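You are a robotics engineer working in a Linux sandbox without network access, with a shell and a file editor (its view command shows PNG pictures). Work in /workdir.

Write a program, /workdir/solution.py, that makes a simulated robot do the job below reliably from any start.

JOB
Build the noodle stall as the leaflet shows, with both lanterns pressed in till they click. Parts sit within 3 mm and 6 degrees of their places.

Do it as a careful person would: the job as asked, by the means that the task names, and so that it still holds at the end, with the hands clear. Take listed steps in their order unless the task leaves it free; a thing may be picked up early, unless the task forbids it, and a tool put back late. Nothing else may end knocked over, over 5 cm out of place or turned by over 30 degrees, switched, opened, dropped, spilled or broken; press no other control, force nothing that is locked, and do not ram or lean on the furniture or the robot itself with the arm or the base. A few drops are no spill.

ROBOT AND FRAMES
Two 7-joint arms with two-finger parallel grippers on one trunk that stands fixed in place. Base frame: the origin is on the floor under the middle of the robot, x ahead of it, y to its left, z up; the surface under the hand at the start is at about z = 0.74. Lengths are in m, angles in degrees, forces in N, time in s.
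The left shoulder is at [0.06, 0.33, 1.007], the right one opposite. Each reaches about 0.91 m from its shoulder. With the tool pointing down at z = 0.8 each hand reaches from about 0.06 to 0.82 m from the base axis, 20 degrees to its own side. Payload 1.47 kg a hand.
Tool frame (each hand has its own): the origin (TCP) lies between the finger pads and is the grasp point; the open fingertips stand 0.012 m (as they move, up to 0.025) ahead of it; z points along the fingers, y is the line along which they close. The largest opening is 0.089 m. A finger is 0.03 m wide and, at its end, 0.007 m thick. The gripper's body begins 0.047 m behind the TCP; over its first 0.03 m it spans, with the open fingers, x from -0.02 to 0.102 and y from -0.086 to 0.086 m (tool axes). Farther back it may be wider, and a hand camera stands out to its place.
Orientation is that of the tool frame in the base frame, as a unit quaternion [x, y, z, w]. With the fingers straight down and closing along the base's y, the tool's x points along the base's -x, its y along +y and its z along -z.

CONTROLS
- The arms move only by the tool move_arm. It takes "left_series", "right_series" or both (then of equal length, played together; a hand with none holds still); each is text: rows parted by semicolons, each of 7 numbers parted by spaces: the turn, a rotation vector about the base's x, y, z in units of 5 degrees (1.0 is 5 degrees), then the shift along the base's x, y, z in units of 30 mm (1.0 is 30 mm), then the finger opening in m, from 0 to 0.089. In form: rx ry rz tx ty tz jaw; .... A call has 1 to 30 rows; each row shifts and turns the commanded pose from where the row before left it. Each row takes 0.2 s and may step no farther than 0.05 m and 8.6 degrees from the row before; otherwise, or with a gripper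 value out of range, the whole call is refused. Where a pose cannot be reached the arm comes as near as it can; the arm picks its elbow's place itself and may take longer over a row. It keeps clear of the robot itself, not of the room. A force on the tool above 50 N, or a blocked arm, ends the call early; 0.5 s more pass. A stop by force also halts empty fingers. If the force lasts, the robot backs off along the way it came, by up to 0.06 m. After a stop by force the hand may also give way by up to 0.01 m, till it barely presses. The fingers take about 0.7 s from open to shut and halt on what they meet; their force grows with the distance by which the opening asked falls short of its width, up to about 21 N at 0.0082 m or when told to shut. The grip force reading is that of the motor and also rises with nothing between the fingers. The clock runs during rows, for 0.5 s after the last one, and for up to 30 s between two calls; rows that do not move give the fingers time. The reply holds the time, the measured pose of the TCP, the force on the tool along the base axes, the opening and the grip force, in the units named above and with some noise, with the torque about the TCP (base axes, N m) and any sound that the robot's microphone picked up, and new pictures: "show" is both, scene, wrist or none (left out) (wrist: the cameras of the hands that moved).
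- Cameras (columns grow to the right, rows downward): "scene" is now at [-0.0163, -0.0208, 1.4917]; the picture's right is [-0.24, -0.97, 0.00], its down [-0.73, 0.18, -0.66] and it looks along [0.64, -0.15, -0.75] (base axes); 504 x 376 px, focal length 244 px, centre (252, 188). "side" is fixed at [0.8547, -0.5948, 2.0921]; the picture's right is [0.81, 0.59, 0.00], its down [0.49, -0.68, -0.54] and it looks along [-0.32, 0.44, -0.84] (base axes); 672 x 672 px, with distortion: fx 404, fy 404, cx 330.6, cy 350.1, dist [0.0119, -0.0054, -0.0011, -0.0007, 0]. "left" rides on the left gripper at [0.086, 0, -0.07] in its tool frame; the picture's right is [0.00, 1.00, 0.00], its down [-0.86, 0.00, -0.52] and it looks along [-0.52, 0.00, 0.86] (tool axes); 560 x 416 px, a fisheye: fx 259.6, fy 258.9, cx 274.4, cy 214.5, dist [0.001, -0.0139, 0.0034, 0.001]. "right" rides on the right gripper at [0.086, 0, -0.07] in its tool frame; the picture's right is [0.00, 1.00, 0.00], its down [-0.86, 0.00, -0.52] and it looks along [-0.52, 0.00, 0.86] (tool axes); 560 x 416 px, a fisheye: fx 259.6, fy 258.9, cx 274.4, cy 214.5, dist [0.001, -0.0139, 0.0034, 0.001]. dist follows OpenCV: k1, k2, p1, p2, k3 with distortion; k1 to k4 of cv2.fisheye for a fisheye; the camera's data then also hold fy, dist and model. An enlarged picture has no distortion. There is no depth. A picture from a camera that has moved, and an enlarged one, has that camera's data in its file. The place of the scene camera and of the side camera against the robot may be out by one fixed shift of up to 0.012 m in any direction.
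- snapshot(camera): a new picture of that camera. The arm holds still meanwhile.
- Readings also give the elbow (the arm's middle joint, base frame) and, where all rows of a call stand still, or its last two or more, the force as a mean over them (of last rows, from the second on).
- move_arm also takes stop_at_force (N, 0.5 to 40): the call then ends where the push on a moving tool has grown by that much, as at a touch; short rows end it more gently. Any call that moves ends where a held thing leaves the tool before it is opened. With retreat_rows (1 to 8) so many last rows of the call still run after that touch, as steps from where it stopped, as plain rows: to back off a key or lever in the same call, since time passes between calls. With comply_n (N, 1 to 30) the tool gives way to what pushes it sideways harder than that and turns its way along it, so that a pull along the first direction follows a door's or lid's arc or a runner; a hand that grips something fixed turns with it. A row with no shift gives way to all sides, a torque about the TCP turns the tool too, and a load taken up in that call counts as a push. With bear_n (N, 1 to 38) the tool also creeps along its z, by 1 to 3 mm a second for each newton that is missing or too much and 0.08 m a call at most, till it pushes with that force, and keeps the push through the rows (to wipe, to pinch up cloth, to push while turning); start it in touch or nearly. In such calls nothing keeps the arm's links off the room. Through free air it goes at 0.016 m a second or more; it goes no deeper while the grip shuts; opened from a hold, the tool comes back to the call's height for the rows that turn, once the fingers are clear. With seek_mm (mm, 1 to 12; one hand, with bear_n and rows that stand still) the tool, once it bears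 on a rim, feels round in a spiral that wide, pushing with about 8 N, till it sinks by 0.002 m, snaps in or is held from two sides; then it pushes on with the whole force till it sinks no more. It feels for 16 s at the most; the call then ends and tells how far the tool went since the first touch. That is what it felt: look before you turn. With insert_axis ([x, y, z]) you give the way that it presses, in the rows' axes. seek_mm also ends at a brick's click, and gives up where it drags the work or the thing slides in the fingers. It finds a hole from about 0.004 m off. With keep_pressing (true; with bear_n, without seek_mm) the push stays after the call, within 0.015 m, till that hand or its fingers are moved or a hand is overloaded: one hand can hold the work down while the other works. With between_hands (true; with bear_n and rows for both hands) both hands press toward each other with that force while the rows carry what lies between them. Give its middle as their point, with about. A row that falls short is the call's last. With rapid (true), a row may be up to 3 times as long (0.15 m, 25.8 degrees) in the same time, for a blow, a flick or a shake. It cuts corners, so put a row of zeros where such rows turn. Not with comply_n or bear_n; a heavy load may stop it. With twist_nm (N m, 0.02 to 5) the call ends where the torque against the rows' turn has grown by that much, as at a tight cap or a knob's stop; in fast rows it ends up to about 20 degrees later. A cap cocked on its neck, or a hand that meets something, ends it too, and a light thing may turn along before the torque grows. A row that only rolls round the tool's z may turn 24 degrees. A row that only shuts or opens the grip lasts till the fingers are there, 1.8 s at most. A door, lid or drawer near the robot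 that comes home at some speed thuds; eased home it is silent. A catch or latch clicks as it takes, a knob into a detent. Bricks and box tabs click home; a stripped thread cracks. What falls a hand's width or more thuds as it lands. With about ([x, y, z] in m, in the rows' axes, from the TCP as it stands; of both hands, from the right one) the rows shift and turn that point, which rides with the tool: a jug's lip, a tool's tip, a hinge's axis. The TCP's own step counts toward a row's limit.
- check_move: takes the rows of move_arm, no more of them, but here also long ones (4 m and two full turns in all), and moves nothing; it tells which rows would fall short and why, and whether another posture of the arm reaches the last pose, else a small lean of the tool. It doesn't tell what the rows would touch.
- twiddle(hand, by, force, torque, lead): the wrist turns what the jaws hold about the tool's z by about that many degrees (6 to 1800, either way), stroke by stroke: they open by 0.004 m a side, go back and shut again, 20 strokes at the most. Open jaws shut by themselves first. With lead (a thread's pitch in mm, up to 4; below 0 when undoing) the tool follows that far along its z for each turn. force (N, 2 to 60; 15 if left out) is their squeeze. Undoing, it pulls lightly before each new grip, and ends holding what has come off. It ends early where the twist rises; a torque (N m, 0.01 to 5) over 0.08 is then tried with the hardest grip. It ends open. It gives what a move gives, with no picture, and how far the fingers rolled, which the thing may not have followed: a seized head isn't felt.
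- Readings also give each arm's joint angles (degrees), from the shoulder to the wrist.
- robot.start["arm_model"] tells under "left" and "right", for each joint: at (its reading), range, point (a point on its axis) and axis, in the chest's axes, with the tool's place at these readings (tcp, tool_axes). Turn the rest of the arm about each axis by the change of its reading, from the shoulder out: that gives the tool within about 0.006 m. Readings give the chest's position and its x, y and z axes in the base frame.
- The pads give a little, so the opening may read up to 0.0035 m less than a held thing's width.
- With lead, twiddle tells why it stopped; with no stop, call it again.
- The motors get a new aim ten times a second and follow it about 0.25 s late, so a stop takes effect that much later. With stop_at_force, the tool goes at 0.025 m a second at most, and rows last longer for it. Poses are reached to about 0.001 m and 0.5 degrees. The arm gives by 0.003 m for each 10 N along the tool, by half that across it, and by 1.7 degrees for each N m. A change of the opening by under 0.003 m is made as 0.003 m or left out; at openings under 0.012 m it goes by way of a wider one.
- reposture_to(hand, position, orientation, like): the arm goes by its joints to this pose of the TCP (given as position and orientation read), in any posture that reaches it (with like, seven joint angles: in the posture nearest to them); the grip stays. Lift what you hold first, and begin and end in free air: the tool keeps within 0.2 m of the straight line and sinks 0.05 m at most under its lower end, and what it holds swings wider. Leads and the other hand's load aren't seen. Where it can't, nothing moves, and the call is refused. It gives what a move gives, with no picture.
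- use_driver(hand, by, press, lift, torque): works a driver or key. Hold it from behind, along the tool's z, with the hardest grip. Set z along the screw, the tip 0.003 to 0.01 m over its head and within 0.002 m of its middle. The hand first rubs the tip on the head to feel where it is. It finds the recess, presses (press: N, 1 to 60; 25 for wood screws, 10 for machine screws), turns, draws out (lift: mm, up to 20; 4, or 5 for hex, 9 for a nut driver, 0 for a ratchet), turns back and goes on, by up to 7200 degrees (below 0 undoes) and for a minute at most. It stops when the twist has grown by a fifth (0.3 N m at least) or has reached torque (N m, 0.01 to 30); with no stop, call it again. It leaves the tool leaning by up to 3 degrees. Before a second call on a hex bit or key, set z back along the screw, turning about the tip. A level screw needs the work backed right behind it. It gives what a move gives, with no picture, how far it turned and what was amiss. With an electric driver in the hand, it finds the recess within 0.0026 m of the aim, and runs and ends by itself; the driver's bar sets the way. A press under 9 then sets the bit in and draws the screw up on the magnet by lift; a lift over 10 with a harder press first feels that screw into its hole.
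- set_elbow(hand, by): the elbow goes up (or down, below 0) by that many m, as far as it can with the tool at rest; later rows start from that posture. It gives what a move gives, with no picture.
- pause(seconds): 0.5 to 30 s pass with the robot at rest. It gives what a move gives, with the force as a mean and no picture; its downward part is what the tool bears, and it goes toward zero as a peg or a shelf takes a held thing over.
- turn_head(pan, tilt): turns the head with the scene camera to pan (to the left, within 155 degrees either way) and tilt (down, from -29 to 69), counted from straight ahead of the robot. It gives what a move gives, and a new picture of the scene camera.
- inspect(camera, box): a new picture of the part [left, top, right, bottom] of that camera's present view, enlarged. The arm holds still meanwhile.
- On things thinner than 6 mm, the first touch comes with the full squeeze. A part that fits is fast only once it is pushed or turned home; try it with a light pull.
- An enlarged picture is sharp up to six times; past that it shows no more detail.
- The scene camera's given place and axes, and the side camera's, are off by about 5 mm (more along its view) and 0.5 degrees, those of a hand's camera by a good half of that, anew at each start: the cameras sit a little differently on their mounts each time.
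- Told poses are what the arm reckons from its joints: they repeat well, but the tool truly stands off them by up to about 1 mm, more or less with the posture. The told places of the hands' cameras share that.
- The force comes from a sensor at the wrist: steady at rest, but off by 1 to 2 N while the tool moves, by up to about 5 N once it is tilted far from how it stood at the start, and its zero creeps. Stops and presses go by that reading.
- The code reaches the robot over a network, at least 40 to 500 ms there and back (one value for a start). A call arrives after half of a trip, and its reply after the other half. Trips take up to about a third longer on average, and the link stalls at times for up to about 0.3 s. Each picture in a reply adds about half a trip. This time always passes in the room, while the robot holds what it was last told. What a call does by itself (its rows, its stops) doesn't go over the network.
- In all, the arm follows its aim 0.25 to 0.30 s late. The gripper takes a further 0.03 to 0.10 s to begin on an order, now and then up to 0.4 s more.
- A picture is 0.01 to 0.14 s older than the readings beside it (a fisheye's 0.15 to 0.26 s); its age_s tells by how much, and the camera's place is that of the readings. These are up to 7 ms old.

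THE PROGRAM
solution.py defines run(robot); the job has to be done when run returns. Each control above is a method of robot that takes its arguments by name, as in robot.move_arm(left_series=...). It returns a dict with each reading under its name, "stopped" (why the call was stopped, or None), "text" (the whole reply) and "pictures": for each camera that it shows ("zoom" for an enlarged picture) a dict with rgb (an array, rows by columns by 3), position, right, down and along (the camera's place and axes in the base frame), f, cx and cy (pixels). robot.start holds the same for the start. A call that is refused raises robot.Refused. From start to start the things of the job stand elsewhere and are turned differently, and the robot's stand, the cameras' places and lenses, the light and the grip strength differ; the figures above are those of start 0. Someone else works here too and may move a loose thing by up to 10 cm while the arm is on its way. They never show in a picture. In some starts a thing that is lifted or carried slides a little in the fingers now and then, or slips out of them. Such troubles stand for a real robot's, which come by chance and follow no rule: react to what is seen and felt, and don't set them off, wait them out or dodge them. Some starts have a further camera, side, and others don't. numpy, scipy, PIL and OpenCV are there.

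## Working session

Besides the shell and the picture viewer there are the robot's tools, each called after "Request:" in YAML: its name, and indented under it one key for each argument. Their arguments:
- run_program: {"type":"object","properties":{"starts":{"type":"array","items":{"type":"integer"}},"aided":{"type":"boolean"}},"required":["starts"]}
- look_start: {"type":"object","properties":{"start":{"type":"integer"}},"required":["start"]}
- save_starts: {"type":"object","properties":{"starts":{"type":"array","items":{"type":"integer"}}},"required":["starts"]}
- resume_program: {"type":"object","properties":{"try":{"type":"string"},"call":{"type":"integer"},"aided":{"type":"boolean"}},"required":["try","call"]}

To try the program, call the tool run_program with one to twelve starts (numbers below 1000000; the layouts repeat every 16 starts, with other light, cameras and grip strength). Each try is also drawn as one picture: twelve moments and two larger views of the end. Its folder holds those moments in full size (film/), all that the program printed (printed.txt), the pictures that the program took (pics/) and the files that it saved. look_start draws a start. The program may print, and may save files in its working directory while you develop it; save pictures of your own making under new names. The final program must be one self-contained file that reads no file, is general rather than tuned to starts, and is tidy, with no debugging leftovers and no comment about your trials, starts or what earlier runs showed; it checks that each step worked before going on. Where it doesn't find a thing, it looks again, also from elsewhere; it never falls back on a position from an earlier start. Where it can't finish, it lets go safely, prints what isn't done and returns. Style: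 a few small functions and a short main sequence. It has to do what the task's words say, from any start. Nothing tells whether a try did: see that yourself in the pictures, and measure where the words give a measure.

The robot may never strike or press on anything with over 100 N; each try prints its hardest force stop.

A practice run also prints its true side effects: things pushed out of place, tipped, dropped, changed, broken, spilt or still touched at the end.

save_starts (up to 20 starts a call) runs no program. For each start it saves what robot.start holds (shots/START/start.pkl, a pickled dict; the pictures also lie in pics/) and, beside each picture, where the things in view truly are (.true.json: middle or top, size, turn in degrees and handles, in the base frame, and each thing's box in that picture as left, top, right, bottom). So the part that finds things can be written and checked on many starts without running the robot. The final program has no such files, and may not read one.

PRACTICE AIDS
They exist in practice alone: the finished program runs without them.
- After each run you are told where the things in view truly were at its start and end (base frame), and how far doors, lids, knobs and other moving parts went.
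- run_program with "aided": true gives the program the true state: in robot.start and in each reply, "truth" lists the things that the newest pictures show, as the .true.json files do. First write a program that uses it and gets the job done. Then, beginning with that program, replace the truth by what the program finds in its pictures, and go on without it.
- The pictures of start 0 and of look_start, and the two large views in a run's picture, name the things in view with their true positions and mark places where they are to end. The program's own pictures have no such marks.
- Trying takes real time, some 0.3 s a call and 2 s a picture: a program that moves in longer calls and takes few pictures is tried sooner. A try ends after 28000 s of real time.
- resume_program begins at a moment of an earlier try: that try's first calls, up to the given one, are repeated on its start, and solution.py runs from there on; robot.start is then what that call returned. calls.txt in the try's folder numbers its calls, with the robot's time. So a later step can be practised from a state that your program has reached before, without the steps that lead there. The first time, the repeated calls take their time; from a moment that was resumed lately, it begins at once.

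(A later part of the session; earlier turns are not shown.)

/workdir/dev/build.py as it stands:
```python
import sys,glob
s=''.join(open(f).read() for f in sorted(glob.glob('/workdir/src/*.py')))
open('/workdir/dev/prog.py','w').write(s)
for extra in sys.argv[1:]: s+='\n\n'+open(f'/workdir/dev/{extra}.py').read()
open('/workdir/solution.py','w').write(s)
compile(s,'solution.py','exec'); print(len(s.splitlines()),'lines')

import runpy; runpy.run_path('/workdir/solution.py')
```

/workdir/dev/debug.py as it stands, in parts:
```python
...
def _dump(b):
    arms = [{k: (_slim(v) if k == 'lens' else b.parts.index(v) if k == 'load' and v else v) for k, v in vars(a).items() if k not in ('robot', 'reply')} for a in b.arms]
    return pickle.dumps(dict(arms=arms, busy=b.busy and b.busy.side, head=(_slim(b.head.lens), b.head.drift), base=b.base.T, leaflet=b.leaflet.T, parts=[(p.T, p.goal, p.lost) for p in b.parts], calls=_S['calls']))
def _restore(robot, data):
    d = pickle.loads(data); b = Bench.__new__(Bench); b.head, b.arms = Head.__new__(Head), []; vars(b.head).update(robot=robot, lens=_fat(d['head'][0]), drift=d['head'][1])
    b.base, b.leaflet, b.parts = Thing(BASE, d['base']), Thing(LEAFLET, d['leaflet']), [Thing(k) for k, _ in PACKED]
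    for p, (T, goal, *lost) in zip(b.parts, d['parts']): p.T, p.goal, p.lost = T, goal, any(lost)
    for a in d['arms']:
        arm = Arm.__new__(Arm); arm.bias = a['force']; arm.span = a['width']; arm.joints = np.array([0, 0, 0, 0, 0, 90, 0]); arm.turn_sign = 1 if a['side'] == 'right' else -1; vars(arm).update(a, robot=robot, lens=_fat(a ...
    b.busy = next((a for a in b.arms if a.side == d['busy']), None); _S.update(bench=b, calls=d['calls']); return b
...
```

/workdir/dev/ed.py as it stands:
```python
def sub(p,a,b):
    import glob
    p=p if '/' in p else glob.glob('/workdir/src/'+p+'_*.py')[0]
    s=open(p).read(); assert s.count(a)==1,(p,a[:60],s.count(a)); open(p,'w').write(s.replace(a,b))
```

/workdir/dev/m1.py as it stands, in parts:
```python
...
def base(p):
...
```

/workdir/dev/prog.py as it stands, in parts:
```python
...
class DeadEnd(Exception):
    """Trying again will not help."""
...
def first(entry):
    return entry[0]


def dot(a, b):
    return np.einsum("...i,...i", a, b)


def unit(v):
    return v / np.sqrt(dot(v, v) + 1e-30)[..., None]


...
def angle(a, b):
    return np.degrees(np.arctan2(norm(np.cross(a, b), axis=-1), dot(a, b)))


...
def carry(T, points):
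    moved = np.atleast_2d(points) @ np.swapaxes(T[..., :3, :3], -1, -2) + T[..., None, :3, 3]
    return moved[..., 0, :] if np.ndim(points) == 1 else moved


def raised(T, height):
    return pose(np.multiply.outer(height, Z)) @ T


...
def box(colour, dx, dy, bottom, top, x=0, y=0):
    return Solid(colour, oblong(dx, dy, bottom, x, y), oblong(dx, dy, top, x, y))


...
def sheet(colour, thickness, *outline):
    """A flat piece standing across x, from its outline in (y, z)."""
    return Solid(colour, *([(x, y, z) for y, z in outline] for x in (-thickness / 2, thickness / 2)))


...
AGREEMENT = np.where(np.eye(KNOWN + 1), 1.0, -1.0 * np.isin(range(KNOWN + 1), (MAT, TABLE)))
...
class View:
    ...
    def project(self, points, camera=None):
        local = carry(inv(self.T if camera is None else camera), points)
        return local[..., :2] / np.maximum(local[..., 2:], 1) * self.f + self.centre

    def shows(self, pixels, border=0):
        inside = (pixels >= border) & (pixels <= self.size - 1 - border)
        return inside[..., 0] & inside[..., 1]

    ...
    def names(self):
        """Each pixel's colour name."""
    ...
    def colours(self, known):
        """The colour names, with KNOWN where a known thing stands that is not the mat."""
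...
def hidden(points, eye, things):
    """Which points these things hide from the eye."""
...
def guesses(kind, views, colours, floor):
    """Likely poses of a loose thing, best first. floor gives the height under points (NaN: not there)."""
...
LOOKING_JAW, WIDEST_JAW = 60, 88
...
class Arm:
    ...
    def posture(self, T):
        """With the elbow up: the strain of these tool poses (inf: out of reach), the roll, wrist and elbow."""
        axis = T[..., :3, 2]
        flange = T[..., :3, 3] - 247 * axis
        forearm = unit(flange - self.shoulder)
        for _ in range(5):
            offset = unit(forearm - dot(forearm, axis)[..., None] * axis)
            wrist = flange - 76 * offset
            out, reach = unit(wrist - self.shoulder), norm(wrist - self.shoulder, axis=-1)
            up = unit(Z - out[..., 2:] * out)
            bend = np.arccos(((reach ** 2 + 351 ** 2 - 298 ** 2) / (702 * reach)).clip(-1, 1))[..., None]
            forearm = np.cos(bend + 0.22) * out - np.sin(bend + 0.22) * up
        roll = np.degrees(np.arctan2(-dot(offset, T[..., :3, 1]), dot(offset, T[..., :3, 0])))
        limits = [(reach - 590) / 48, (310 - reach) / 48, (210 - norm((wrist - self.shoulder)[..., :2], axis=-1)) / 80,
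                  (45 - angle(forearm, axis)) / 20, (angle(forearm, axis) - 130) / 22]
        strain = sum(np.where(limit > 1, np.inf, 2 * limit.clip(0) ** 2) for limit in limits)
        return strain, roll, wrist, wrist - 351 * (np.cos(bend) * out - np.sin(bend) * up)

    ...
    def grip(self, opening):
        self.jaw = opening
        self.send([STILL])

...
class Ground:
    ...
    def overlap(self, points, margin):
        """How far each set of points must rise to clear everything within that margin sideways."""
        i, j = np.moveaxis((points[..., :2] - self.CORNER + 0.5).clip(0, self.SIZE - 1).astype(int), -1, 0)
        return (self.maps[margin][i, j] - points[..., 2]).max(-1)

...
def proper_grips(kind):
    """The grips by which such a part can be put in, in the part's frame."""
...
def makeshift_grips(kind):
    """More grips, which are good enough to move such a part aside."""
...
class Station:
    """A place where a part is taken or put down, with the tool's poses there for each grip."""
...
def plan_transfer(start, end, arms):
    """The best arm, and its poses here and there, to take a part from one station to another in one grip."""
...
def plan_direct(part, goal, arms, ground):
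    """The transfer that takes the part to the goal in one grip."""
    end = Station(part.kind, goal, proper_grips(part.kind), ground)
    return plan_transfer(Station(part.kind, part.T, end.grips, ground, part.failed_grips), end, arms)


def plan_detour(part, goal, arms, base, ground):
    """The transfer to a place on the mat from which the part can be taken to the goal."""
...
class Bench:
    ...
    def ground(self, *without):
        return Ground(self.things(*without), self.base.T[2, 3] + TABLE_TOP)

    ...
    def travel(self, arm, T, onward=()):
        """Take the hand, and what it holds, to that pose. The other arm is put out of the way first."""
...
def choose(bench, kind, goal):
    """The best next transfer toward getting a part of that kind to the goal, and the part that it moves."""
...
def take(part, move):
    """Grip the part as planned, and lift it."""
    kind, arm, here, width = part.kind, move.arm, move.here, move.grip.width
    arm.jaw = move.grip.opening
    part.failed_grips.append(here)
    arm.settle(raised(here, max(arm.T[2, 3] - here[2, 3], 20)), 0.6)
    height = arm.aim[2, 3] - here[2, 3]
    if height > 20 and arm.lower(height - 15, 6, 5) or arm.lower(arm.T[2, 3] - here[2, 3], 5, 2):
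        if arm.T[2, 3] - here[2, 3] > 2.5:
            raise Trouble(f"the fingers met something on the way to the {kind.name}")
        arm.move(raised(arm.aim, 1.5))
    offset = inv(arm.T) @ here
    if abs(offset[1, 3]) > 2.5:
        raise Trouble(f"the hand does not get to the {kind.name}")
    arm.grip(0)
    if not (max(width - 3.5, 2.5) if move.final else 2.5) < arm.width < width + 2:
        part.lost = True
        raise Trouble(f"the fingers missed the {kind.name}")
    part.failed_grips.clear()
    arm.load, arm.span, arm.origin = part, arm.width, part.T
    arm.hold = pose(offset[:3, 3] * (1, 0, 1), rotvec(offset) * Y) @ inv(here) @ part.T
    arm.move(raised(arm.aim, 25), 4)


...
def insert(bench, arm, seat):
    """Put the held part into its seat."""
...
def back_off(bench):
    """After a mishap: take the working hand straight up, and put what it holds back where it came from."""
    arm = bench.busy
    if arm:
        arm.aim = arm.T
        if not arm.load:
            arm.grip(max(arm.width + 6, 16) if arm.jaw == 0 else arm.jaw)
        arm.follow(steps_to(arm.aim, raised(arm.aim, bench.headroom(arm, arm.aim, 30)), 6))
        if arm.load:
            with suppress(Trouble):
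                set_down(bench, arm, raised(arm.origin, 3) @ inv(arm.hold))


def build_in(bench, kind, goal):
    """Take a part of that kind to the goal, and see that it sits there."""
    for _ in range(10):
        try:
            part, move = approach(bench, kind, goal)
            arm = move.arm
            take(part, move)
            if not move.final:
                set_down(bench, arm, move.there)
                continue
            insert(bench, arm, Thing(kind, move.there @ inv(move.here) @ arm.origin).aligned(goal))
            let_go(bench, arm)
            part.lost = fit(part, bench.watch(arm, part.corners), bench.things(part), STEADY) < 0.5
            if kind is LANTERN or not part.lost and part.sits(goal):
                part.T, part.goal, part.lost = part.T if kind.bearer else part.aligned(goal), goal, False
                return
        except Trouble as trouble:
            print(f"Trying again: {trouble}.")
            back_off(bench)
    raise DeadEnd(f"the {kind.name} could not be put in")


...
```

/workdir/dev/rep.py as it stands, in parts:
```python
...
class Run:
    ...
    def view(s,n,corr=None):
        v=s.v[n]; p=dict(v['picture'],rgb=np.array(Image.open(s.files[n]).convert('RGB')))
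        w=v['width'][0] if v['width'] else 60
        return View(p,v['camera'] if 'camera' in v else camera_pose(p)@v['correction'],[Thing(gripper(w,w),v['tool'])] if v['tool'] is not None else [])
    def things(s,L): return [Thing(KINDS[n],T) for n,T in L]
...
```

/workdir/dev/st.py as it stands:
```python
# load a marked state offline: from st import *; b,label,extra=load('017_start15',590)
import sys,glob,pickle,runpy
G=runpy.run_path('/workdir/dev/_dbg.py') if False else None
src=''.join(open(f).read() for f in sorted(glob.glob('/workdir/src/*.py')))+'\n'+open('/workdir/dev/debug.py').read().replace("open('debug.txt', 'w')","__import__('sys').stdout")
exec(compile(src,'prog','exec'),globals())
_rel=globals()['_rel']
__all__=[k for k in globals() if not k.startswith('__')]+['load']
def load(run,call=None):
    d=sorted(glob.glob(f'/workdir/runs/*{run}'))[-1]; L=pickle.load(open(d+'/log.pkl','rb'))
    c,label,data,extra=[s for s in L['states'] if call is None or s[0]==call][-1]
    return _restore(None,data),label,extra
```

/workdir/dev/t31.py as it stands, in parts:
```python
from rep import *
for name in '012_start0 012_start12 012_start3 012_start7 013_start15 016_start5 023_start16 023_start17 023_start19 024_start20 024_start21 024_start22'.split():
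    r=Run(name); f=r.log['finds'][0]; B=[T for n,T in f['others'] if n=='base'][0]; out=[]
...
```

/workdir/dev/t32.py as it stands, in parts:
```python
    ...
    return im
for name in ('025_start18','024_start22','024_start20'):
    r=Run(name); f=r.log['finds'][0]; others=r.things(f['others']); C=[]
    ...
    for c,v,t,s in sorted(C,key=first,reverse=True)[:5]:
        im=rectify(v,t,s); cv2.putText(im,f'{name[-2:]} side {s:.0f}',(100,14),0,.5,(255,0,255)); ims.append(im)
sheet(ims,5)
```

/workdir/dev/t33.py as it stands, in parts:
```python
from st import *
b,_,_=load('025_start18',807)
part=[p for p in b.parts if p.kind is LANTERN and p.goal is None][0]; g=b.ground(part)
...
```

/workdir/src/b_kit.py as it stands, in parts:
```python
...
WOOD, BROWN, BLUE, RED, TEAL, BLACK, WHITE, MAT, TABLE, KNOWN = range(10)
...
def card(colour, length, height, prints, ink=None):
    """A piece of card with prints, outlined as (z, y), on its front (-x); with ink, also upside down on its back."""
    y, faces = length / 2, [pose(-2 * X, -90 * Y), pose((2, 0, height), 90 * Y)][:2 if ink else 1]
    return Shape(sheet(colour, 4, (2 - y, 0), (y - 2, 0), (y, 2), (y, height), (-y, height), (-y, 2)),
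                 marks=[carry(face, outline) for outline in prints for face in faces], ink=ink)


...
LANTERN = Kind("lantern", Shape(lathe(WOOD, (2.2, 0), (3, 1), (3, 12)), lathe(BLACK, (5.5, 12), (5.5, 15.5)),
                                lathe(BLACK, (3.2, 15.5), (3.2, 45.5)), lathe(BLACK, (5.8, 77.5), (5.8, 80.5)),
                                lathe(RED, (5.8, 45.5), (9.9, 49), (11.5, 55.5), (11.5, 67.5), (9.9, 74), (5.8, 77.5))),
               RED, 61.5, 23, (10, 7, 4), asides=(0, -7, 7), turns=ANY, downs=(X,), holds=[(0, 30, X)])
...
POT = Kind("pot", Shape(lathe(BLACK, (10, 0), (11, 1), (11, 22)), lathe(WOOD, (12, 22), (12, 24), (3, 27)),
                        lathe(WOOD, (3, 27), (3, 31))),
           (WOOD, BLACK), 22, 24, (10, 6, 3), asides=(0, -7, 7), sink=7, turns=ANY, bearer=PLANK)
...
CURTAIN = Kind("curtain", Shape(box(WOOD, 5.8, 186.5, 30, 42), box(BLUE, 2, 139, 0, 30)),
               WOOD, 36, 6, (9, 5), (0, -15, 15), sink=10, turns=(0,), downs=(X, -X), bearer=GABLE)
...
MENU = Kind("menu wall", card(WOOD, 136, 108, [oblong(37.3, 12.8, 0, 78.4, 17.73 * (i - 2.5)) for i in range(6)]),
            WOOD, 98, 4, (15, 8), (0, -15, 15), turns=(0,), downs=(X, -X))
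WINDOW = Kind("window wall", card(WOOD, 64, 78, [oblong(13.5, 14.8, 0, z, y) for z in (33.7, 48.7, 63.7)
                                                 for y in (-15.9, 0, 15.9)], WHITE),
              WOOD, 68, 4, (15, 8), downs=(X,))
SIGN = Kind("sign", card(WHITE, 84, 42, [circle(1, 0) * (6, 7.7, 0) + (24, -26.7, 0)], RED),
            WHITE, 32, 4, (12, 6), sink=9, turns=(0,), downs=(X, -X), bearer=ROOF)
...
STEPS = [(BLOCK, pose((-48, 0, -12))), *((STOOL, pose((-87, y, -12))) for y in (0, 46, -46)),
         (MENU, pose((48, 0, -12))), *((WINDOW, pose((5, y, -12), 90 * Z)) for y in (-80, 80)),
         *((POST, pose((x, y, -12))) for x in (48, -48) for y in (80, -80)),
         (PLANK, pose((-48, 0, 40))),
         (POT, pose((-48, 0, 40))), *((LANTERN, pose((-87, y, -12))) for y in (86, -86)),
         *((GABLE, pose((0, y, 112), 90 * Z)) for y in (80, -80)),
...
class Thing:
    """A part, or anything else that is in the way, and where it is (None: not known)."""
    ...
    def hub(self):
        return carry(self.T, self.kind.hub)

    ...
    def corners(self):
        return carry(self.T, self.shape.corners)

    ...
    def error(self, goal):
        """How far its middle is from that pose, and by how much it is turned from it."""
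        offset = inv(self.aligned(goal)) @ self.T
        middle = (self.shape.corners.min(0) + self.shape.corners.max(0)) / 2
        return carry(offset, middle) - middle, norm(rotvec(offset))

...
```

View /workdir/v.png

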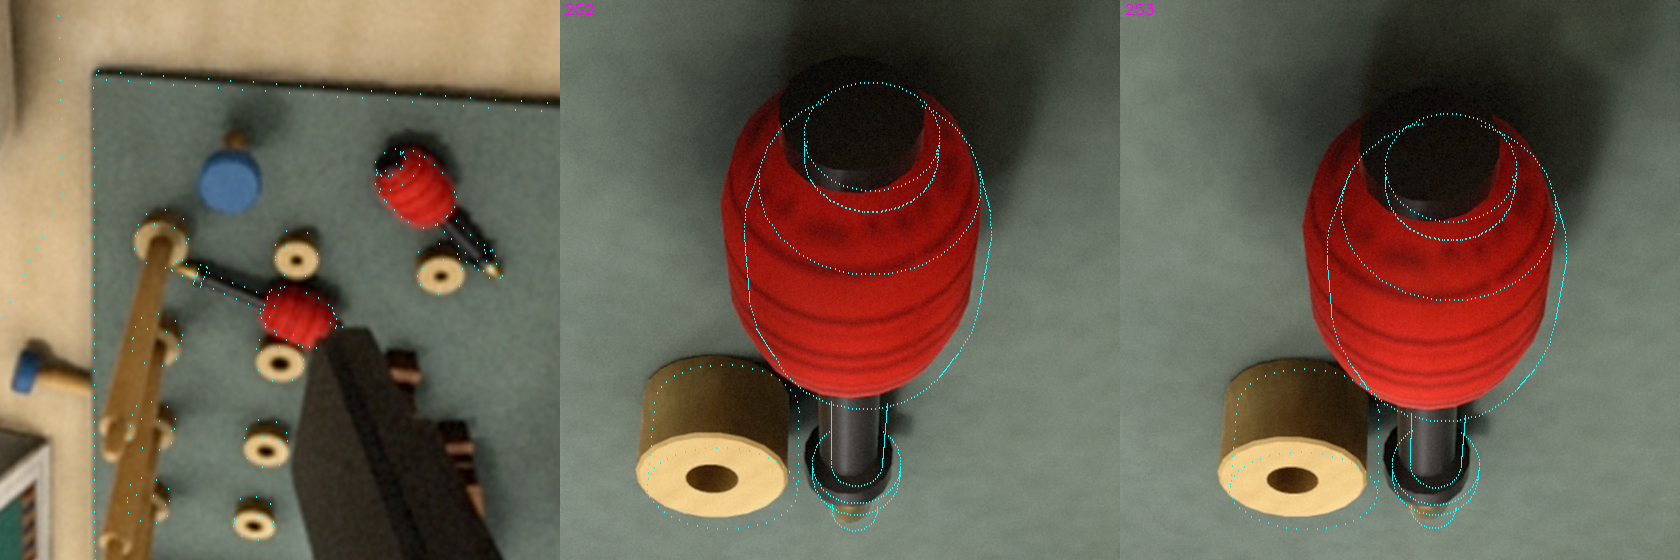

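```bash
cd /workdir/dev; cat > t34.py <<'E'
from rep import *
from collections import Counter
ims=[]
def rectify(v,t,side,L=50,H=48):
    y,z=np.meshgrid(np.arange(-L,L,0.25),np.arange(H,-6,-0.25)); p=v.project(carry(t.T,np.c_[0*y.ravel()+2*side,y.ravel(),z.ravel()])).reshape(*y.shape,2)
    im=cv2.remap((255*(v.rgb/255)**0.7).astype(np.uint8),p.astype(np.float32),None,cv2.INTER_CUBIC)
    for zz in range(0,H,10): cv2.putText(im,str(zz),(0,int((H-zz)*4)+4),0,.35,(255,0,255)); im[int((H-zz)*4),16:30]=(255,0,255)
    return im
for name in ('025_start18','024_start22','024_start20','023_start16'):
    r=Run(name); f=r.log['finds'][0]; others=r.things(f['others']); N={}
    for n in f['views']:
        v=r.view(n); L=np.log(cv2.GaussianBlur(v.rgb,(0,0),1)+6); c=np.stack([L[...,0]-L[...,1],L[...,2]-L[...,1]],-1)
        for t in others:
            if t.kind in (WINDOW,MENU,SIGN,CURTAIN):
                p=carry(t.T,t.shape.skin); ok=(dot(t.shape.normals@t.T[:3,:3].T,unit(v.T[:3,3]-p))>0.35)&(abs(t.shape.normals[:,0])>.9)&v.shows(v.project(p))&~hidden(p,v.T[:3,3],[o for o in others if o is not t]+v.screens)
                u=v.project(p[ok]).astype(int)
                for col in set(t.shape.colours[ok]):
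                    m=t.shape.colours[ok]==col
                    if m.sum()>10: print(name[-2:],n,t.kind.name,col,m.sum(),np.median(c[u[m,1],u[m,0]],0),np.median(v.rgb[u[m,1],u[m,0]].max(1)),dict(Counter(v.names[u[m,1],u[m,0]].tolist()).most_common(3)))
    C={1:[],-1:[]}
    for i,f in enumerate(r.log['fits']):
        if f['kind']=='sign' and f['r']>.6:
            for n,cam in zip(f['views'],f['cams']):
                e=carry(inv(f['T']),cam[:3,3])-(0,0,20); C[np.sign(e[0])].append((abs(e[0])/norm(e)**2*r.v[n]['picture']['f'],n,cam,f['T']))
    for s in C:
        for c,n,cam,T in sorted(C[s],key=first,reverse=True)[:1]:
            v=r.view(n); v.T=cam; im=rectify(v,Thing(SIGN,T),s); cv2.putText(im,f'{name[-2:]} side {s:.0f}',(100,14),0,.5,(255,0,255)); ims.append(im)
sheet(ims,3)
E
python3 t34.py | head -50
```

```text
18 13 curtain 0 42 [ 0.39 -0.72] 93.0 {0: 34, 8: 5, 1: 2}
18 13 curtain 2 59 [ 0.29 -0.27] 42.0 {5: 27, 8: 15, 0: 14}
18 15 curtain 0 34 [ 0.31 -0.71] 131.0 {0: 32, 5: 2}
18 15 curtain 2 57 [ 0.1  -0.16] 59.0 {5: 23, 8: 13, 6: 9}
18 16 curtain 0 32 [ 0.34 -0.78] 94.0 {0: 30, 5: 1, 8: 1}
18 16 curtain 2 49 [ 0.1  -0.19] 37.0 {5: 18, 0: 10, 8: 8}
18 17 window wall 0 29 [ 0.27 -0.52] 94.0 {0: 16, 8: 10, 5: 3}
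18 18 menu wall 0 118 [ 0.31 -0.67] 130.0 {0: 109, 8: 9}
18 18 sign 6 63 [ 0.17 -0.33] 130.0 {8: 51, 5: 6, 0: 6}
18 18 window wall 0 46 [ 0.36 -0.74] 107.5 {0: 44, 8: 2}
18 18 window wall 0 62 [ 0.37 -0.74] 108.5 {0: 59, 8: 3}
18 18 window wall 6 19 [ 0.2  -0.31] 148.0 {8: 16, 0: 3}
22 12 curtain 0 36 [ 0.32 -0.68] 102.0 {0: 30, 5: 4, 8: 2}
22 12 curtain 2 54 [ 0.2  -0.17] 37.5 {5: 28, 8: 13, 6: 5}
22 14 curtain 0 19 [ 0.34 -0.73] 122.0 {0: 17, 5: 1, 8: 1}
22 14 curtain 2 35 [ 0.14 -0.13] 19.0 {5: 16, 2: 8, 8: 5}
22 15 curtain 0 42 [ 0.37 -0.8 ] 92.0 {0: 39, 8: 2, 1: 1}
22 15 curtain 2 58 [ 0.14 -0.16] 16.5 {5: 28, 8: 12, 2: 9}
22 16 menu wall 0 119 [ 0.3  -0.67] 125.0 {0: 102, 8: 16, 7: 1}
22 16 sign 6 16 [ 0.17 -0.35] 114.5 {8: 16}
22 16 window wall 0 55 [ 0.33 -0.68] 96.0 {0: 50, 8: 4, 5: 1}
22 16 window wall 6 39 [ 0.17 -0.29] 121.0 {8: 37, 0: 2}
22 16 window wall 0 12 [ 0.3  -0.63] 104.0 {0: 12}
22 17 menu wall 0 102 [ 0.32 -0.72] 102.0 {0: 89, 8: 11, 5: 1}
22 17 sign 6 45 [ 0.2  -0.42] 81.0 {8: 31, 0: 12, 5: 2}
22 17 window wall 0 59 [ 0.35 -0.75] 93.0 {0: 49, 8: 10}
22 17 window wall 6 12 [ 0.17 -0.3 ] 124.0 {8: 11, 0: 1}
22 17 window wall 0 14 [ 0.33 -0.7 ] 98.5 {0: 10, 8: 4}
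22 18 sign 6 59 [ 0.19 -0.35] 92.0 {8: 39, 1: 8, 5: 6}
20 12 curtain 0 18 [ 0.3  -0.61] 102.0 {0: 12, 8: 3, 5: 2}
20 12 curtain 2 17 [ 0.12 -0.2 ] 71.0 {6: 5, 8: 5, 5: 4}
20 14 curtain 0 16 [ 0.31 -0.63] 122.5 {0: 12, 5: 2, 8: 2}
20 14 curtain 2 31 [ 0.1  -0.04] 21.0 {5: 10, 2: 9, 8: 7}
20 15 curtain 0 31 [ 0.34 -0.75] 86.0 {0: 27, 5: 2, 8: 2}
20 15 curtain 2 48 [ 0.11 -0.15] 31.5 {5: 19, 0: 10, 2: 9}
20 16 menu wall 0 60 [ 0.25 -0.62] 119.0 {0: 47, 8: 13}
20 16 sign 6 19 [ 0.12 -0.28] 123.0 {8: 18, 5: 1}
20 16 window wall 0 49 [ 0.27 -0.6 ] 86.0 {0: 32, 8: 15, 7: 2}
20 16 window wall 6 32 [ 0.14 -0.26] 100.0 {8: 31, 0: 1}
20 17 menu wall 0 19 [ 0.26 -0.64] 115.0 {0: 19}
20 17 sign 6 47 [ 0.14 -0.3 ] 83.0 {8: 37, 5: 7, 0: 2}
20 17 window wall 0 75 [ 0.29 -0.67] 87.0 {0: 67, 8: 6, 5: 2}
20 17 window wall 6 45 [ 0.13 -0.26] 114.0 {8: 42, 0: 2, 5: 1}
20 17 window wall 0 33 [ 0.32 -0.68] 84.0 {0: 25, 8: 8}
16 12 curtain 0 11 [ 0.29 -0.62] 97.0 {0: 7, 8: 4}
16 14 curtain 0 34 [ 0.36 -0.7 ] 154.0 {0: 32, 5: 2}
16 14 curtain 2 57 [ 0.16 -0.18] 41.0 {5: 24, 8: 14, 2: 8}
16 15 curtain 0 33 [ 0.39 -0.8 ] 119.0 {0: 33}
16 15 curtain 2 53 [ 0.17 -0.18] 28.0 {5: 20, 0: 12, 8: 10}
16 16 menu wall 0 41 [ 0.33 -0.67] 140.0 {0: 39, 7: 1, 8: 1}
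```

View /workdir/v.png

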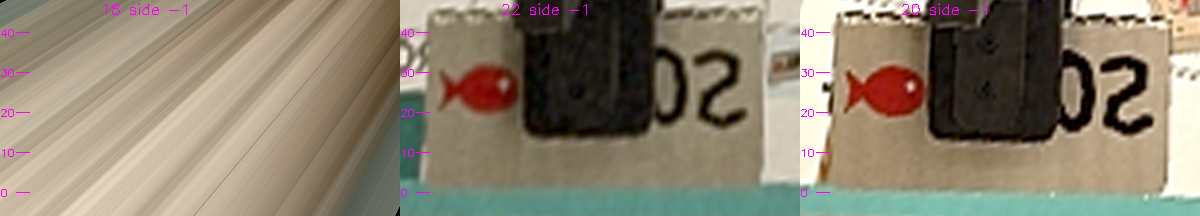

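```bash
cd /workdir/dev; sed -i 's/\bTABLE\b/PALE/g' ../src/*.py; python3 - <<'E'
from ed import sub
sub('b','''box(BLUE, 2, 139, 0, 30)),''','''box(BLACK, 2, 139, 0, 30)),''')
sub('b','''for y in (-15.9, 0, 15.9)], WHITE),''','''for y in (-15.9, 0, 15.9)], PALE),''')
sub('b','''card(WHITE, 84, 42,''','''card(PALE, 84, 42,''')
sub('b','''            WHITE, 32, 4, (12, 6), sink=9''','''            (PALE, BLACK), 32, 4, (12, 6), sink=9''')
sub('c','''AGREEMENT[WHITE, PALE] = 0.5
''','''AGREEMENT[BLACK, PALE] = AGREEMENT[WOOD, PALE] = -0.5
''')
sub('d','''        return strain + np.where(np.abs(roll) > 162, np.inf, ((np.abs(roll) - 120) / 40).clip(0) ** 2)''',
'''        return strain + np.interp(np.abs(roll), (120, 140, 160, 172), (0, 0.3, 1, 6), right=np.inf)''')
sub('e','''        costs = [np.where(self.overlap(points, margin) > -1.5, cost, 0) for margin, cost in ((2, np.inf), (5, 3), (9, 1))]
''','''        costs = [np.where(self.overlap(points, margin) > -gap, cost, 0)
                 for margin, gap, cost in ((2, 1.5, np.inf), (5, 2, 3), (9, 4, 1))]
''')
sub('e','''    """A place where a part is taken or put down, with the tool's poses there for each grip."""

    def __init__(self, kind, T, grips, ground, shunned=()):''','''    """A place where a part is taken or put down, with the tool's poses there for each grip.

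    failures are the arms and tool poses that did not work here before.
    """

    def __init__(self, kind, T, grips, ground, failures=()):''')
sub('e','''        self.kind, self.grips, self.ground, self.known = kind, grips, ground, {}
''','''        self.kind, self.grips, self.ground, self.failures, self.known = kind, grips, ground, failures, {}
''')
sub('e','''        self.doubt = sum(8.0 * (dot(self.tools[..., :3, :3], tool[:3, :3]).sum(-1) > 2.8) for tool in shunned)
''','')
sub('e','''            cost = np.where((lean > 62) | (cant > 0.3), np.inf, lean / 40 + (lean / 45) ** 2 + 10 * cant + self.doubt)
''','''            doubt = sum(1.5 + 3 * (dot(self.tools[..., :3, :3], tool[:3, :3]).sum(-1) > 2.8)
                        for other, tool in self.failures if other is arm)
            cost = np.where((lean > 62) | (cant > 0.3), np.inf, lean / 40 + (lean / 45) ** 2 + 10 * cant + doubt)
''')
sub('e','''    end = Station(part.kind, goal, proper_grips(part.kind), ground)
    return plan_transfer(Station(part.kind, part.T, end.grips, ground, part.failed_grips), end, arms)''','''    end = Station(part.kind, goal, proper_grips(part.kind), ground, part.failed_puts)
    return plan_transfer(Station(part.kind, part.T, end.grips, ground, part.failed_takes), end, arms)''')
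sub('e','''    start = Station(kind, part.T, makeshift_grips(kind), ground, part.failed_grips)
    end = Station(kind, goal, proper_grips(kind), ground)''','''    start = Station(kind, part.T, makeshift_grips(kind), ground, part.failed_takes)
    end = Station(kind, goal, proper_grips(kind), ground, part.failed_puts)''')
sub('b','''        self.failed_grips = []''','''        self.failed_takes, self.failed_puts = [], []''')
sub('g','''    part.failed_grips.append(here)
''','')
sub('g','''    part.failed_grips.clear()
''','''    part.failed_takes.clear()
''')
sub('g','''        arm.jaw = LOOKING_JAW
        bench.travel(arm, raised(move.here''','''        arm.jaw = LOOKING_JAW
        part.failed_takes.append((arm, move.here))
        bench.travel(arm, raised(move.here''')
sub('g','''            part.T, part.lost = before, True
        elif max(map(norm, part.error(before))) < 6:
            return part, move._replace(here=part.T @ inv(before) @ move.here)
''','''            part.T, part.lost = before, True
        elif max(map(norm, part.error(before))) < 6:
            return part, move._replace(here=part.T @ inv(before) @ move.here)
        part.failed_takes.pop()
''')
sub('g','''            insert(bench, arm, Thing(kind, move.there''','''            part.failed_puts.append((arm, move.there))
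            insert(bench, arm, Thing(kind, move.there''')
sub('g','''    gaps = [(norm(other.corners - part.hub, axis=1).min(), other) for other in loose]
    for gap, other in sorted(gaps, key=first):
        if other is not part and gap < 110 and other.corners[:, 2].max() > part.hub[2]:
            place = bench.base.T @ next(place for sort, place in STEPS if sort is other.kind)
            move = plan_detour(other, place, bench.arms, bench.base.T, bench.ground(other))
            if move.arm:
                return move, other
    raise DeadEnd(f"there is no way to grip the {kind.name}")
''','''    for other in blockers(bench, part, loose):
        place = bench.base.T @ next(place for sort, place in STEPS if sort is other.kind)
        move = plan_detour(other, place, bench.arms, bench.base.T, bench.ground(other))
        if move.arm:
            return move, other
    raise DeadEnd(f"there is no way to grip the {kind.name}")


def blockers(bench, part, loose):
    """The loose parts that keep the hands from this one, nearest first."""
    def free(*without):
        start = Station(part.kind, part.T, makeshift_grips(part.kind), bench.ground(part, *without))
        return plan_transfer(start, start, bench.arms).arm

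    near = sorted(loose, key=lambda other: norm(other.corners - part.hub, axis=1).min())[:7]
    near = [other for other in near if other is not part]
    if not free(*near):
        return []
    for other in near[::-1]:
        rest = [each for each in near if each is not other]
        near = rest if free(*rest) else near
    return near
''')
sub('f','''        colours, best = [view.colours(others) for view in views], (0.85, None)
        poses = guesses(thing.kind, views, colours, self.floor)
''','''        colours, best = [view.colours(others) for view in views], (1.0, None)
        poses = [thing.T] * (thing.T is not None) + guesses(thing.kind, views, colours, self.floor)
''')
E
grep -n "PALE\|failed_grips" ../src/*.py | cut -c1-170; python3 build.py; sed -i 's/part.failed_grips/part.failed_takes/' t*.py; cat > t33.py <<'E'
from st import *
b,_,_=load('025_start18',807)
b.parts=[p for p in b.parts if not(p.kind is WINDOW and p.goal is None)]
m,p=choose(b,LANTERN,b.base.T@STEPS[14][1]); print(p.kind.name,m.cost,m.final,m.arm.side,m.grip.width,_rel(m.here),m.arm.posture(m.here)[1],_rel(m.there))
b,_,_=load('025_start21',530)
for i in range(4):
    m,p=choose(b,POT,b.base.T@STEPS[12][1]); print(p.kind.name,m.cost,m.final,m.arm.side,m.grip.width,_rel(m.here),m.arm.posture(m.here)[1:3],_rel(m.there)); p.failed_takes.append((m.arm,m.here))
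E
python3 t33.py
```

```text
../src/b_kit.py:5:WOOD, BROWN, BLUE, RED, TEAL, BLACK, WHITE, MAT, PALE, KNOWN = range(10)
../src/b_kit.py:94:                                                 for y in (-15.9, 0, 15.9)], PALE),
../src/b_kit.py:96:SIGN = Kind("sign", card(PALE, 84, 42, [circle(1, 0) * (6, 7.7, 0) + (24, -26.7, 0)], RED),
../src/b_kit.py:97:            (PALE, BLACK), 32, 4, (12, 6), sink=9, turns=(0,), downs=(X, -X), bearer=ROOF)
../src/c_vision.py:6:PALETTE = [(WOOD, 0.35, -0.63), (WOOD, 0.38, -0.85), (BROWN, 0.56, -0.52), (BROWN, 0.85, -0.6),
../src/c_vision.py:8:           (WHITE, 0.05, -0.05), (MAT, -0.09, -0.14), (PALE, 0.2, -0.32)]
../src/c_vision.py:11:AGREEMENT = np.where(np.eye(KNOWN + 1), 1.0, -1.0 * np.isin(range(KNOWN + 1), (MAT, PALE)))
../src/c_vision.py:12:AGREEMENT[BLACK, PALE] = AGREEMENT[WOOD, PALE] = -0.5
../src/c_vision.py:49:        nearest = np.argmin([(red - r) ** 2 + (blue - b) ** 2 for _, r, b in PALETTE], 0)
../src/c_vision.py:50:        names = np.array([name for name, _, _ in PALETTE], np.uint8)[nearest]
../src/c_vision.py:53:        names[dark & np.isin(names, (WHITE, MAT, PALE))] = BLACK
../src/c_vision.py:66:                    alike = np.isin(self.names, (solid.colour, BLACK, PALE) + (WOOD,) * (solid.colour == BROWN))
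1548 lines
[0|807]   plan lantern [  49.5 -330.   -13.7] tilt 82.5 yaw -147.7 cost 25.3 final False 13s
lantern 25.321571957796312 False right 11 [  23.3 -323.3   11. ] tilt 7.5 yaw 165.7 -167.63154337200066 [ -47.  -301.5   13.6] tilt 7.8 yaw 112.5
pot 6.079968111366341 True left 24 [-209.8 -202.5   22. ] tilt 20.9 yaw -52.3 (np.float64(-32.215363801915764), array([ 206.56, -267.22,  997.8 ])) [-44.3  13.6  80.3] tilt 20.0 yaw -105.0
pot 8.15016294968371 True left 24 [-203.  -199.7   22.1] tilt 20.7 yaw -82.5 (np.float64(12.058304753911926), array([ 233.47, -253.07,  994.46])) [-44.3  13.6  80.3] tilt 20.0 yaw -105.0
pot 8.698514927214317 True right 24 [-196.6 -211.7   26.5] tilt 29.7 yaw 22.2 (np.float64(-17.200646159914847), array([ 323.13, -371.19, 1044.61])) [-49.3   4.8  84.6] tilt 30.0 yaw 105.0
[0|530]   plan pot [-200.7 -214.1  -18. ] tilt 0.9 yaw -7.3 cost 9.7 final True 1s
pot 9.658462432365594 True left 24 [-209.1 -203.3   19.2] tilt 20.9 yaw 127.7 (np.float64(147.82914941675793), array([ 207.16, -268.07,  994.99])) [-61.1   0.   77.5] tilt 20.0 yaw 180.0
```

```bash
cd /workdir/dev; python3 - <<'E'
from ed import sub
sub('d','''                  (45 - angle(forearm, axis)) / 20,''','''                  (280 - norm(wrist - self.shoulder * (1, -1, 1), axis=-1)) / 100,
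                  (45 - angle(forearm, axis)) / 20,''')
sub('b','''        self.failed_takes, self.failed_puts = [], []''','''        self.origin, self.failed_takes, self.failed_puts = None, [], []''')
sub('g','''arm.load, arm.span, arm.origin = part''','''arm.load, arm.span, part.origin = part''')
sub('g','''raised(arm.origin, 3)''','''raised(arm.load.origin, 3)''')
sub('g','''@ arm.origin).aligned''','''@ part.origin).aligned''')
sub('f','''[thing.T] * (thing.T is not None) + guesses''','''[T for T in (thing.T, thing.origin) if T is not None] + guesses''')
sub('/workdir/dev/debug.py','''parts=[(p.T, p.goal, p.lost) for p in b.parts]''','''parts=[(p.T, p.goal, p.lost) for p in b.parts], origins=[p.origin for p in b.parts]''')
sub('/workdir/dev/debug.py','''    for a in d['arms']:''','''    for p, T in zip(b.parts, d.get('origins', ())): p.origin = T
    for a in d['arms']:''')
E
python3 build.py debug goon; python3 t33.py | cut -c1-150; (python3 sv.py 012_start3 012_start7 023_start16 > /tmp/a.txt 2>&1 &) ; python3 sv.py 016_start5 025_start18 025_start21; cat /tmp/a.txt
```

```text
1724 lines
[0|807]   plan lantern [  49.5 -330.   -13.7] tilt 82.5 yaw -147.7 cost 25.3 final False 14s
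lantern 25.321571957796312 False right 11 [  23.3 -323.3   11. ] tilt 7.5 yaw 165.7 -167.63154337200066 [ -47.  -301.5   13.6] tilt 7.8 yaw 112.5
pot 8.698514927214317 True right 24 [-196.6 -211.7   26.5] tilt 29.7 yaw 22.2 (np.float64(-17.200646159914847), array([ 323.13, -371.19, 1044.61])) [-
[0|530]   plan pot [-200.7 -214.1  -18. ] tilt 0.9 yaw -7.3 cost 9.6 final True 1s
pot 9.60001658777546 True left 24 [-203.  -199.7   22.1] tilt 20.7 yaw -82.5 (np.float64(12.058304753911939), array([ 233.47, -253.07,  994.46])) [-44
[0|530]   plan pot [-200.7 -214.1  -18. ] tilt 0.9 yaw -7.3 cost 11.0 final True 1s
pot 11.017516208741776 True right 24 [-199.8 -214.2   20.5] tilt 29.2 yaw -22.5 (np.float64(0.3423335712538531), array([ 325.88, -440.14, 1041.13])) [
[0|530]   plan pot [-200.7 -214.1  -18. ] tilt 0.9 yaw -7.3 cost 13.2 final True 12s
pot 13.204145490020728 True left 24 [-199.9 -210.4   23.9] tilt 30.4 yaw 67.2 (np.float64(-116.00443861015457), array([ 267.77, -247.87,  986.96])) [-
016_start5 65s roof 0.89/0.68, count 0.92/0.59, gable 0.84/0.67, gable 0.82/0.63, lante 0.77/0.63, lante 0.75/0.64, stool 0.89/0.58, stool 0.84/0.49, stool 0.79/0.54, pot 0.89/0.43
025_start18 60s roof 0.88/0.66, count 0.93/0.60, gable 0.81/0.61, gable 0.79/0.65, lante 0.73/0.62, lante 0.71/0.63, stool 0.84/0.60, stool 0.83/0.45, stool 0.72/0.47, pot 0.87/0.37
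025_start21 55s roof 0.84/0.64, count 0.88/0.45, gable 0.72/0.61, gable 0.68/0.64, lante 0.72/0.61, lante 0.69/0.55, stool 0.79/0.59, stool 0.86/0.45, stool 0.74/0.50, pot 0.85/0.44
012_start3 56s roof 0.82/0.66, count 0.77/0.53, gable 0.65/0.63, gable 0.62/0.63, lante 0.69/0.69, lante 0.65/0.60, stool 0.84/0.50, stool 0.75/0.51, stool 0.68/0.44, pot 0.80/0.51
012_start7 52s roof 0.87/0.54, count 0.96/0.44, gable 0.81/0.63, gable 0.71/0.63, lante 0.82/0.65, lante 0.69/0.70, stool 0.79/0.55, stool 0.64/0.50, stool 0.88/0.19, pot 0.85/0.41
023_start16 60s roof 0.88/0.54, count 0.86/0.52, gable 0.80/0.70, gable 0.77/0.64, lante 0.78/0.61, lante 0.71/0.66, stool 0.87/0.45, stool 0.74/0.53, stool 0.70/0.55, pot 0.83/0.38
```

Request:
run_program:
  starts: [24,25,26,27]

```text
start 24: the program ran to its end; ended at 1160 s after 797 calls; force stops 0; side effects: none; picture: runs/026_start24/film.png
truly, at the start (base frame, m): stall post middle [0.68, -0.272, 0.817], turned -90.0 degrees; stall post middle [0.68, -0.332, 0.817], turned -90.0 degrees; stall post middle [0.68, -0.392, 0.817], turned -90.0 degrees; stall post middle [0.68, -0.452, 0.817], turned -90.0 degrees; peg stool middle [0.698, -0.237, 0.77], turned 154.0 degrees; peg stool middle [0.808, -0.376, 0.761], turned -135.0 degrees; peg stool middle [0.534, -0.479, 0.77], turned -4.0 degrees; menu wall middle [0.51, 0.193, 0.803], turned -90.0 degrees; window wall middle [0.462, 0.243, 0.788], turned -90.0 degrees; window wall middle [0.462, 0.143, 0.788], turned -90.0 degrees; counter block middle [0.474, -0.102, 0.775], turned -90.0 degrees; counter plank middle [0.415, -0.102, 0.762], turned -90.0 degrees; noodle pot middle [0.414, -0.324, 0.764], turned -139.0 degrees; gable beam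 middle [0.565, -0.332, 0.774], turned 0.0 degrees; gable beam middle [0.495, -0.263, 0.774], turned 4.0 degrees; shop curtain middle [0.462, -0.377, 0.77], turned -90.0 degrees
truly, at the end (base frame, m): stall post middle [0.577, -0.027, 0.823], turned -56.0 degrees; stall post middle [0.673, -0.026, 0.823], turned -60.0 degrees; stall post middle [0.577, -0.187, 0.823], turned -77.0 degrees; stall post middle [0.673, -0.187, 0.823], turned -60.0 degrees; peg stool middle [0.538, -0.061, 0.776], turned -178.0 degrees; peg stool middle [0.538, -0.153, 0.776], turned 67.0 degrees; peg stool middle [0.538, -0.107, 0.776], turned 48.0 degrees; menu wall middle [0.675, -0.107, 0.809], turned -90.0 degrees; window wall middle [0.631, -0.027, 0.794], turned -180.0 degrees; window wall middle [0.631, -0.187, 0.794], turned -180.0 degrees; counter block middle [0.577, -0.107, 0.781], turned -90.0 degrees; counter plank middle [0.578, -0.107, 0.81], turned -90.0 degrees; noodle pot middle [0.578, -0.106, 0.822], turned -114.0 degrees; gable beam middle [0.626, -0.026, 0.904], turned -90.0 degrees; gable beam middle [0.625, -0.187, 0.904], turned 90.0 degrees; shop curtain middle [0.566, -0.107, 0.876], turned -90.0 degrees
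The stall is built.

start 25: the program ran to its end; ended at 1450 s after 925 calls; force stops 0; side effects: none; picture: runs/026_start25/film.png
truly, at the start (base frame, m): stall post middle [0.63, -0.272, 0.817], turned -90.0 degrees; stall post middle [0.63, -0.332, 0.817], turned -90.0 degrees; stall post middle [0.63, -0.392, 0.817], turned -90.0 degrees; stall post middle [0.63, -0.452, 0.817], turned -90.0 degrees; peg stool middle [0.786, -0.408, 0.761], turned -74.0 degrees; peg stool middle [0.73, -0.346, 0.761], turned 179.0 degrees; peg stool middle [0.565, -0.467, 0.77], turned 93.0 degrees; menu wall middle [0.46, 0.193, 0.803], turned -90.0 degrees; window wall middle [0.412, 0.243, 0.788], turned -90.0 degrees; window wall middle [0.412, 0.143, 0.788], turned -90.0 degrees; counter block middle [0.421, -0.072, 0.775], turned 95.0 degrees; counter plank middle [0.365, -0.102, 0.762], turned -90.0 degrees; noodle pot middle [0.354, -0.424, 0.764], turned 105.0 degrees; gable beam middle [0.515, -0.332, 0.774], turned 0.0 degrees; gable beam middle [0.476, -0.356, 0.774], turned -6.0 degrees; shop curtain middle [0.412, -0.377, 0.77], turned -90.0 degrees
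truly, at the end (base frame, m): stall post middle [0.527, -0.187, 0.823], turned -78.0 degrees; stall post middle [0.623, -0.187, 0.823], turned -77.0 degrees; stall post middle [0.623, -0.027, 0.823], turned -58.0 degrees; stall post middle [0.527, -0.027, 0.823], turned -44.0 degrees; peg stool middle [0.488, -0.153, 0.776], turned 151.0 degrees; peg stool middle [0.488, -0.107, 0.776], turned -158.0 degrees; peg stool middle [0.488, -0.061, 0.776], turned 94.0 degrees; menu wall middle [0.625, -0.107, 0.809], turned -90.0 degrees; window wall middle [0.58, -0.029, 0.794], turned -180.0 degrees; window wall middle [0.58, -0.187, 0.794], turned -180.0 degrees; counter block middle [0.527, -0.107, 0.781], turned 90.0 degrees; counter plank middle [0.527, -0.107, 0.81], turned -90.0 degrees; noodle pot middle [0.528, -0.107, 0.822], turned -162.0 degrees; gable beam middle [0.575, -0.187, 0.904], turned 90.0 degrees; gable beam middle [0.575, -0.026, 0.904], turned -90.0 degrees; shop curtain middle [0.515, -0.108, 0.876], turned -90.0 degrees
Trying again: there is no free way for the left arm.
Trying again: there is no free way for the left arm.
The stall is built.

start 26: the program ran to its end; ended at 1740 s after 916 calls; force stops 0; side effects: none; picture: runs/026_start26/film.png
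truly, at the start (base frame, m): stall post middle [0.53, -0.372, 0.817], turned -90.0 degrees; stall post middle [0.53, -0.432, 0.817], turned -90.0 degrees; stall post middle [0.53, -0.492, 0.817], turned -90.0 degrees; stall post middle [0.53, -0.552, 0.817], turned -90.0 degrees; peg stool middle [0.643, -0.445, 0.761], turned 157.0 degrees; peg stool middle [0.562, -0.393, 0.77], turned 3.0 degrees; peg stool middle [0.416, -0.504, 0.77], turned -5.0 degrees; menu wall middle [0.36, 0.093, 0.803], turned -90.0 degrees; window wall middle [0.312, 0.143, 0.788], turned -90.0 degrees; window wall middle [0.312, 0.043, 0.788], turned -90.0 degrees; counter block middle [0.324, -0.202, 0.775], turned -90.0 degrees; counter plank middle [0.265, -0.202, 0.762], turned -90.0 degrees; noodle pot middle [0.269, -0.444, 0.764], turned -59.0 degrees; gable beam middle [0.425, -0.399, 0.774], turned 154.0 degrees; gable beam middle [0.351, -0.455, 0.774], turned 169.0 degrees; shop curtain middle [0.312, -0.477, 0.77], turned -90.0 degrees
truly, at the end (base frame, m): stall post middle [0.523, -0.126, 0.823], turned -57.0 degrees; stall post middle [0.427, -0.127, 0.823], turned -58.0 degrees; stall post middle [0.427, -0.287, 0.823], turned -56.0 degrees; stall post middle [0.523, -0.287, 0.823], turned -57.0 degrees; peg stool middle [0.388, -0.162, 0.776], turned -101.0 degrees; peg stool middle [0.388, -0.253, 0.776], turned 41.0 degrees; peg stool middle [0.388, -0.207, 0.776], turned 41.0 degrees; menu wall middle [0.523, -0.207, 0.809], turned -90.0 degrees; window wall middle [0.481, -0.287, 0.794], turned -180.0 degrees; window wall middle [0.48, -0.127, 0.794], turned -180.0 degrees; counter block middle [0.427, -0.208, 0.781], turned -90.0 degrees; counter plank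 middle [0.428, -0.207, 0.81], turned -90.0 degrees; noodle pot middle [0.427, -0.208, 0.822], turned 56.0 degrees; gable beam middle [0.475, -0.125, 0.904], turned -89.0 degrees; gable beam middle [0.476, -0.287, 0.904], turned -90.0 degrees; shop curtain middle [0.416, -0.207, 0.876], turned -90.0 degrees
Trying again: the stool slipped out of the fingers.
The stall is built.

start 27: the program ran to its end; ended at 1278 s after 809 calls; force stops 0; side effects: none; picture: runs/026_start27/film.png
truly, at the start (base frame, m): stall post middle [0.63, -0.372, 0.817], turned -90.0 degrees; stall post middle [0.63, -0.432, 0.817], turned -90.0 degrees; stall post middle [0.63, -0.492, 0.817], turned -90.0 degrees; stall post middle [0.63, -0.552, 0.817], turned -90.0 degrees; peg stool middle [0.591, -0.348, 0.77], turned -115.0 degrees; peg stool middle [0.676, -0.38, 0.761], turned -78.0 degrees; peg stool middle [0.523, -0.546, 0.77], turned 140.0 degrees; menu wall middle [0.46, 0.093, 0.803], turned -90.0 degrees; window wall middle [0.412, 0.143, 0.788], turned -90.0 degrees; window wall middle [0.412, 0.043, 0.788], turned -90.0 degrees; counter block middle [0.424, -0.202, 0.775], turned -90.0 degrees; counter plank middle [0.365, -0.202, 0.762], turned -90.0 degrees; noodle pot middle [0.371, -0.443, 0.764], turned -106.0 degrees; gable beam middle [0.515, -0.432, 0.774], turned 0.0 degrees; gable beam middle [0.465, -0.432, 0.774], turned 0.0 degrees; shop curtain middle [0.412, -0.477, 0.77], turned -90.0 degrees
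truly, at the end (base frame, m): stall post middle [0.527, -0.128, 0.823], turned -63.0 degrees; stall post middle [0.622, -0.127, 0.823], turned -59.0 degrees; stall post middle [0.526, -0.287, 0.823], turned -75.0 degrees; stall post middle [0.622, -0.288, 0.823], turned -61.0 degrees; peg stool middle [0.488, -0.161, 0.776], turned -58.0 degrees; peg stool middle [0.487, -0.253, 0.776], turned -148.0 degrees; peg stool middle [0.488, -0.207, 0.776], turned -91.0 degrees; menu wall middle [0.625, -0.207, 0.809], turned -90.0 degrees; window wall middle [0.579, -0.129, 0.794], turned 180.0 degrees; window wall middle [0.579, -0.287, 0.794], turned 180.0 degrees; counter block middle [0.527, -0.207, 0.781], turned -90.0 degrees; counter plank middle [0.527, -0.207, 0.81], turned -90.0 degrees; noodle pot middle [0.527, -0.207, 0.822], turned -24.0 degrees; gable beam middle [0.575, -0.128, 0.904], turned 89.0 degrees; gable beam middle [0.575, -0.288, 0.904], turned 90.0 degrees; shop curtain middle [0.515, -0.208, 0.876], turned -90.0 degrees
The stall is built.
```

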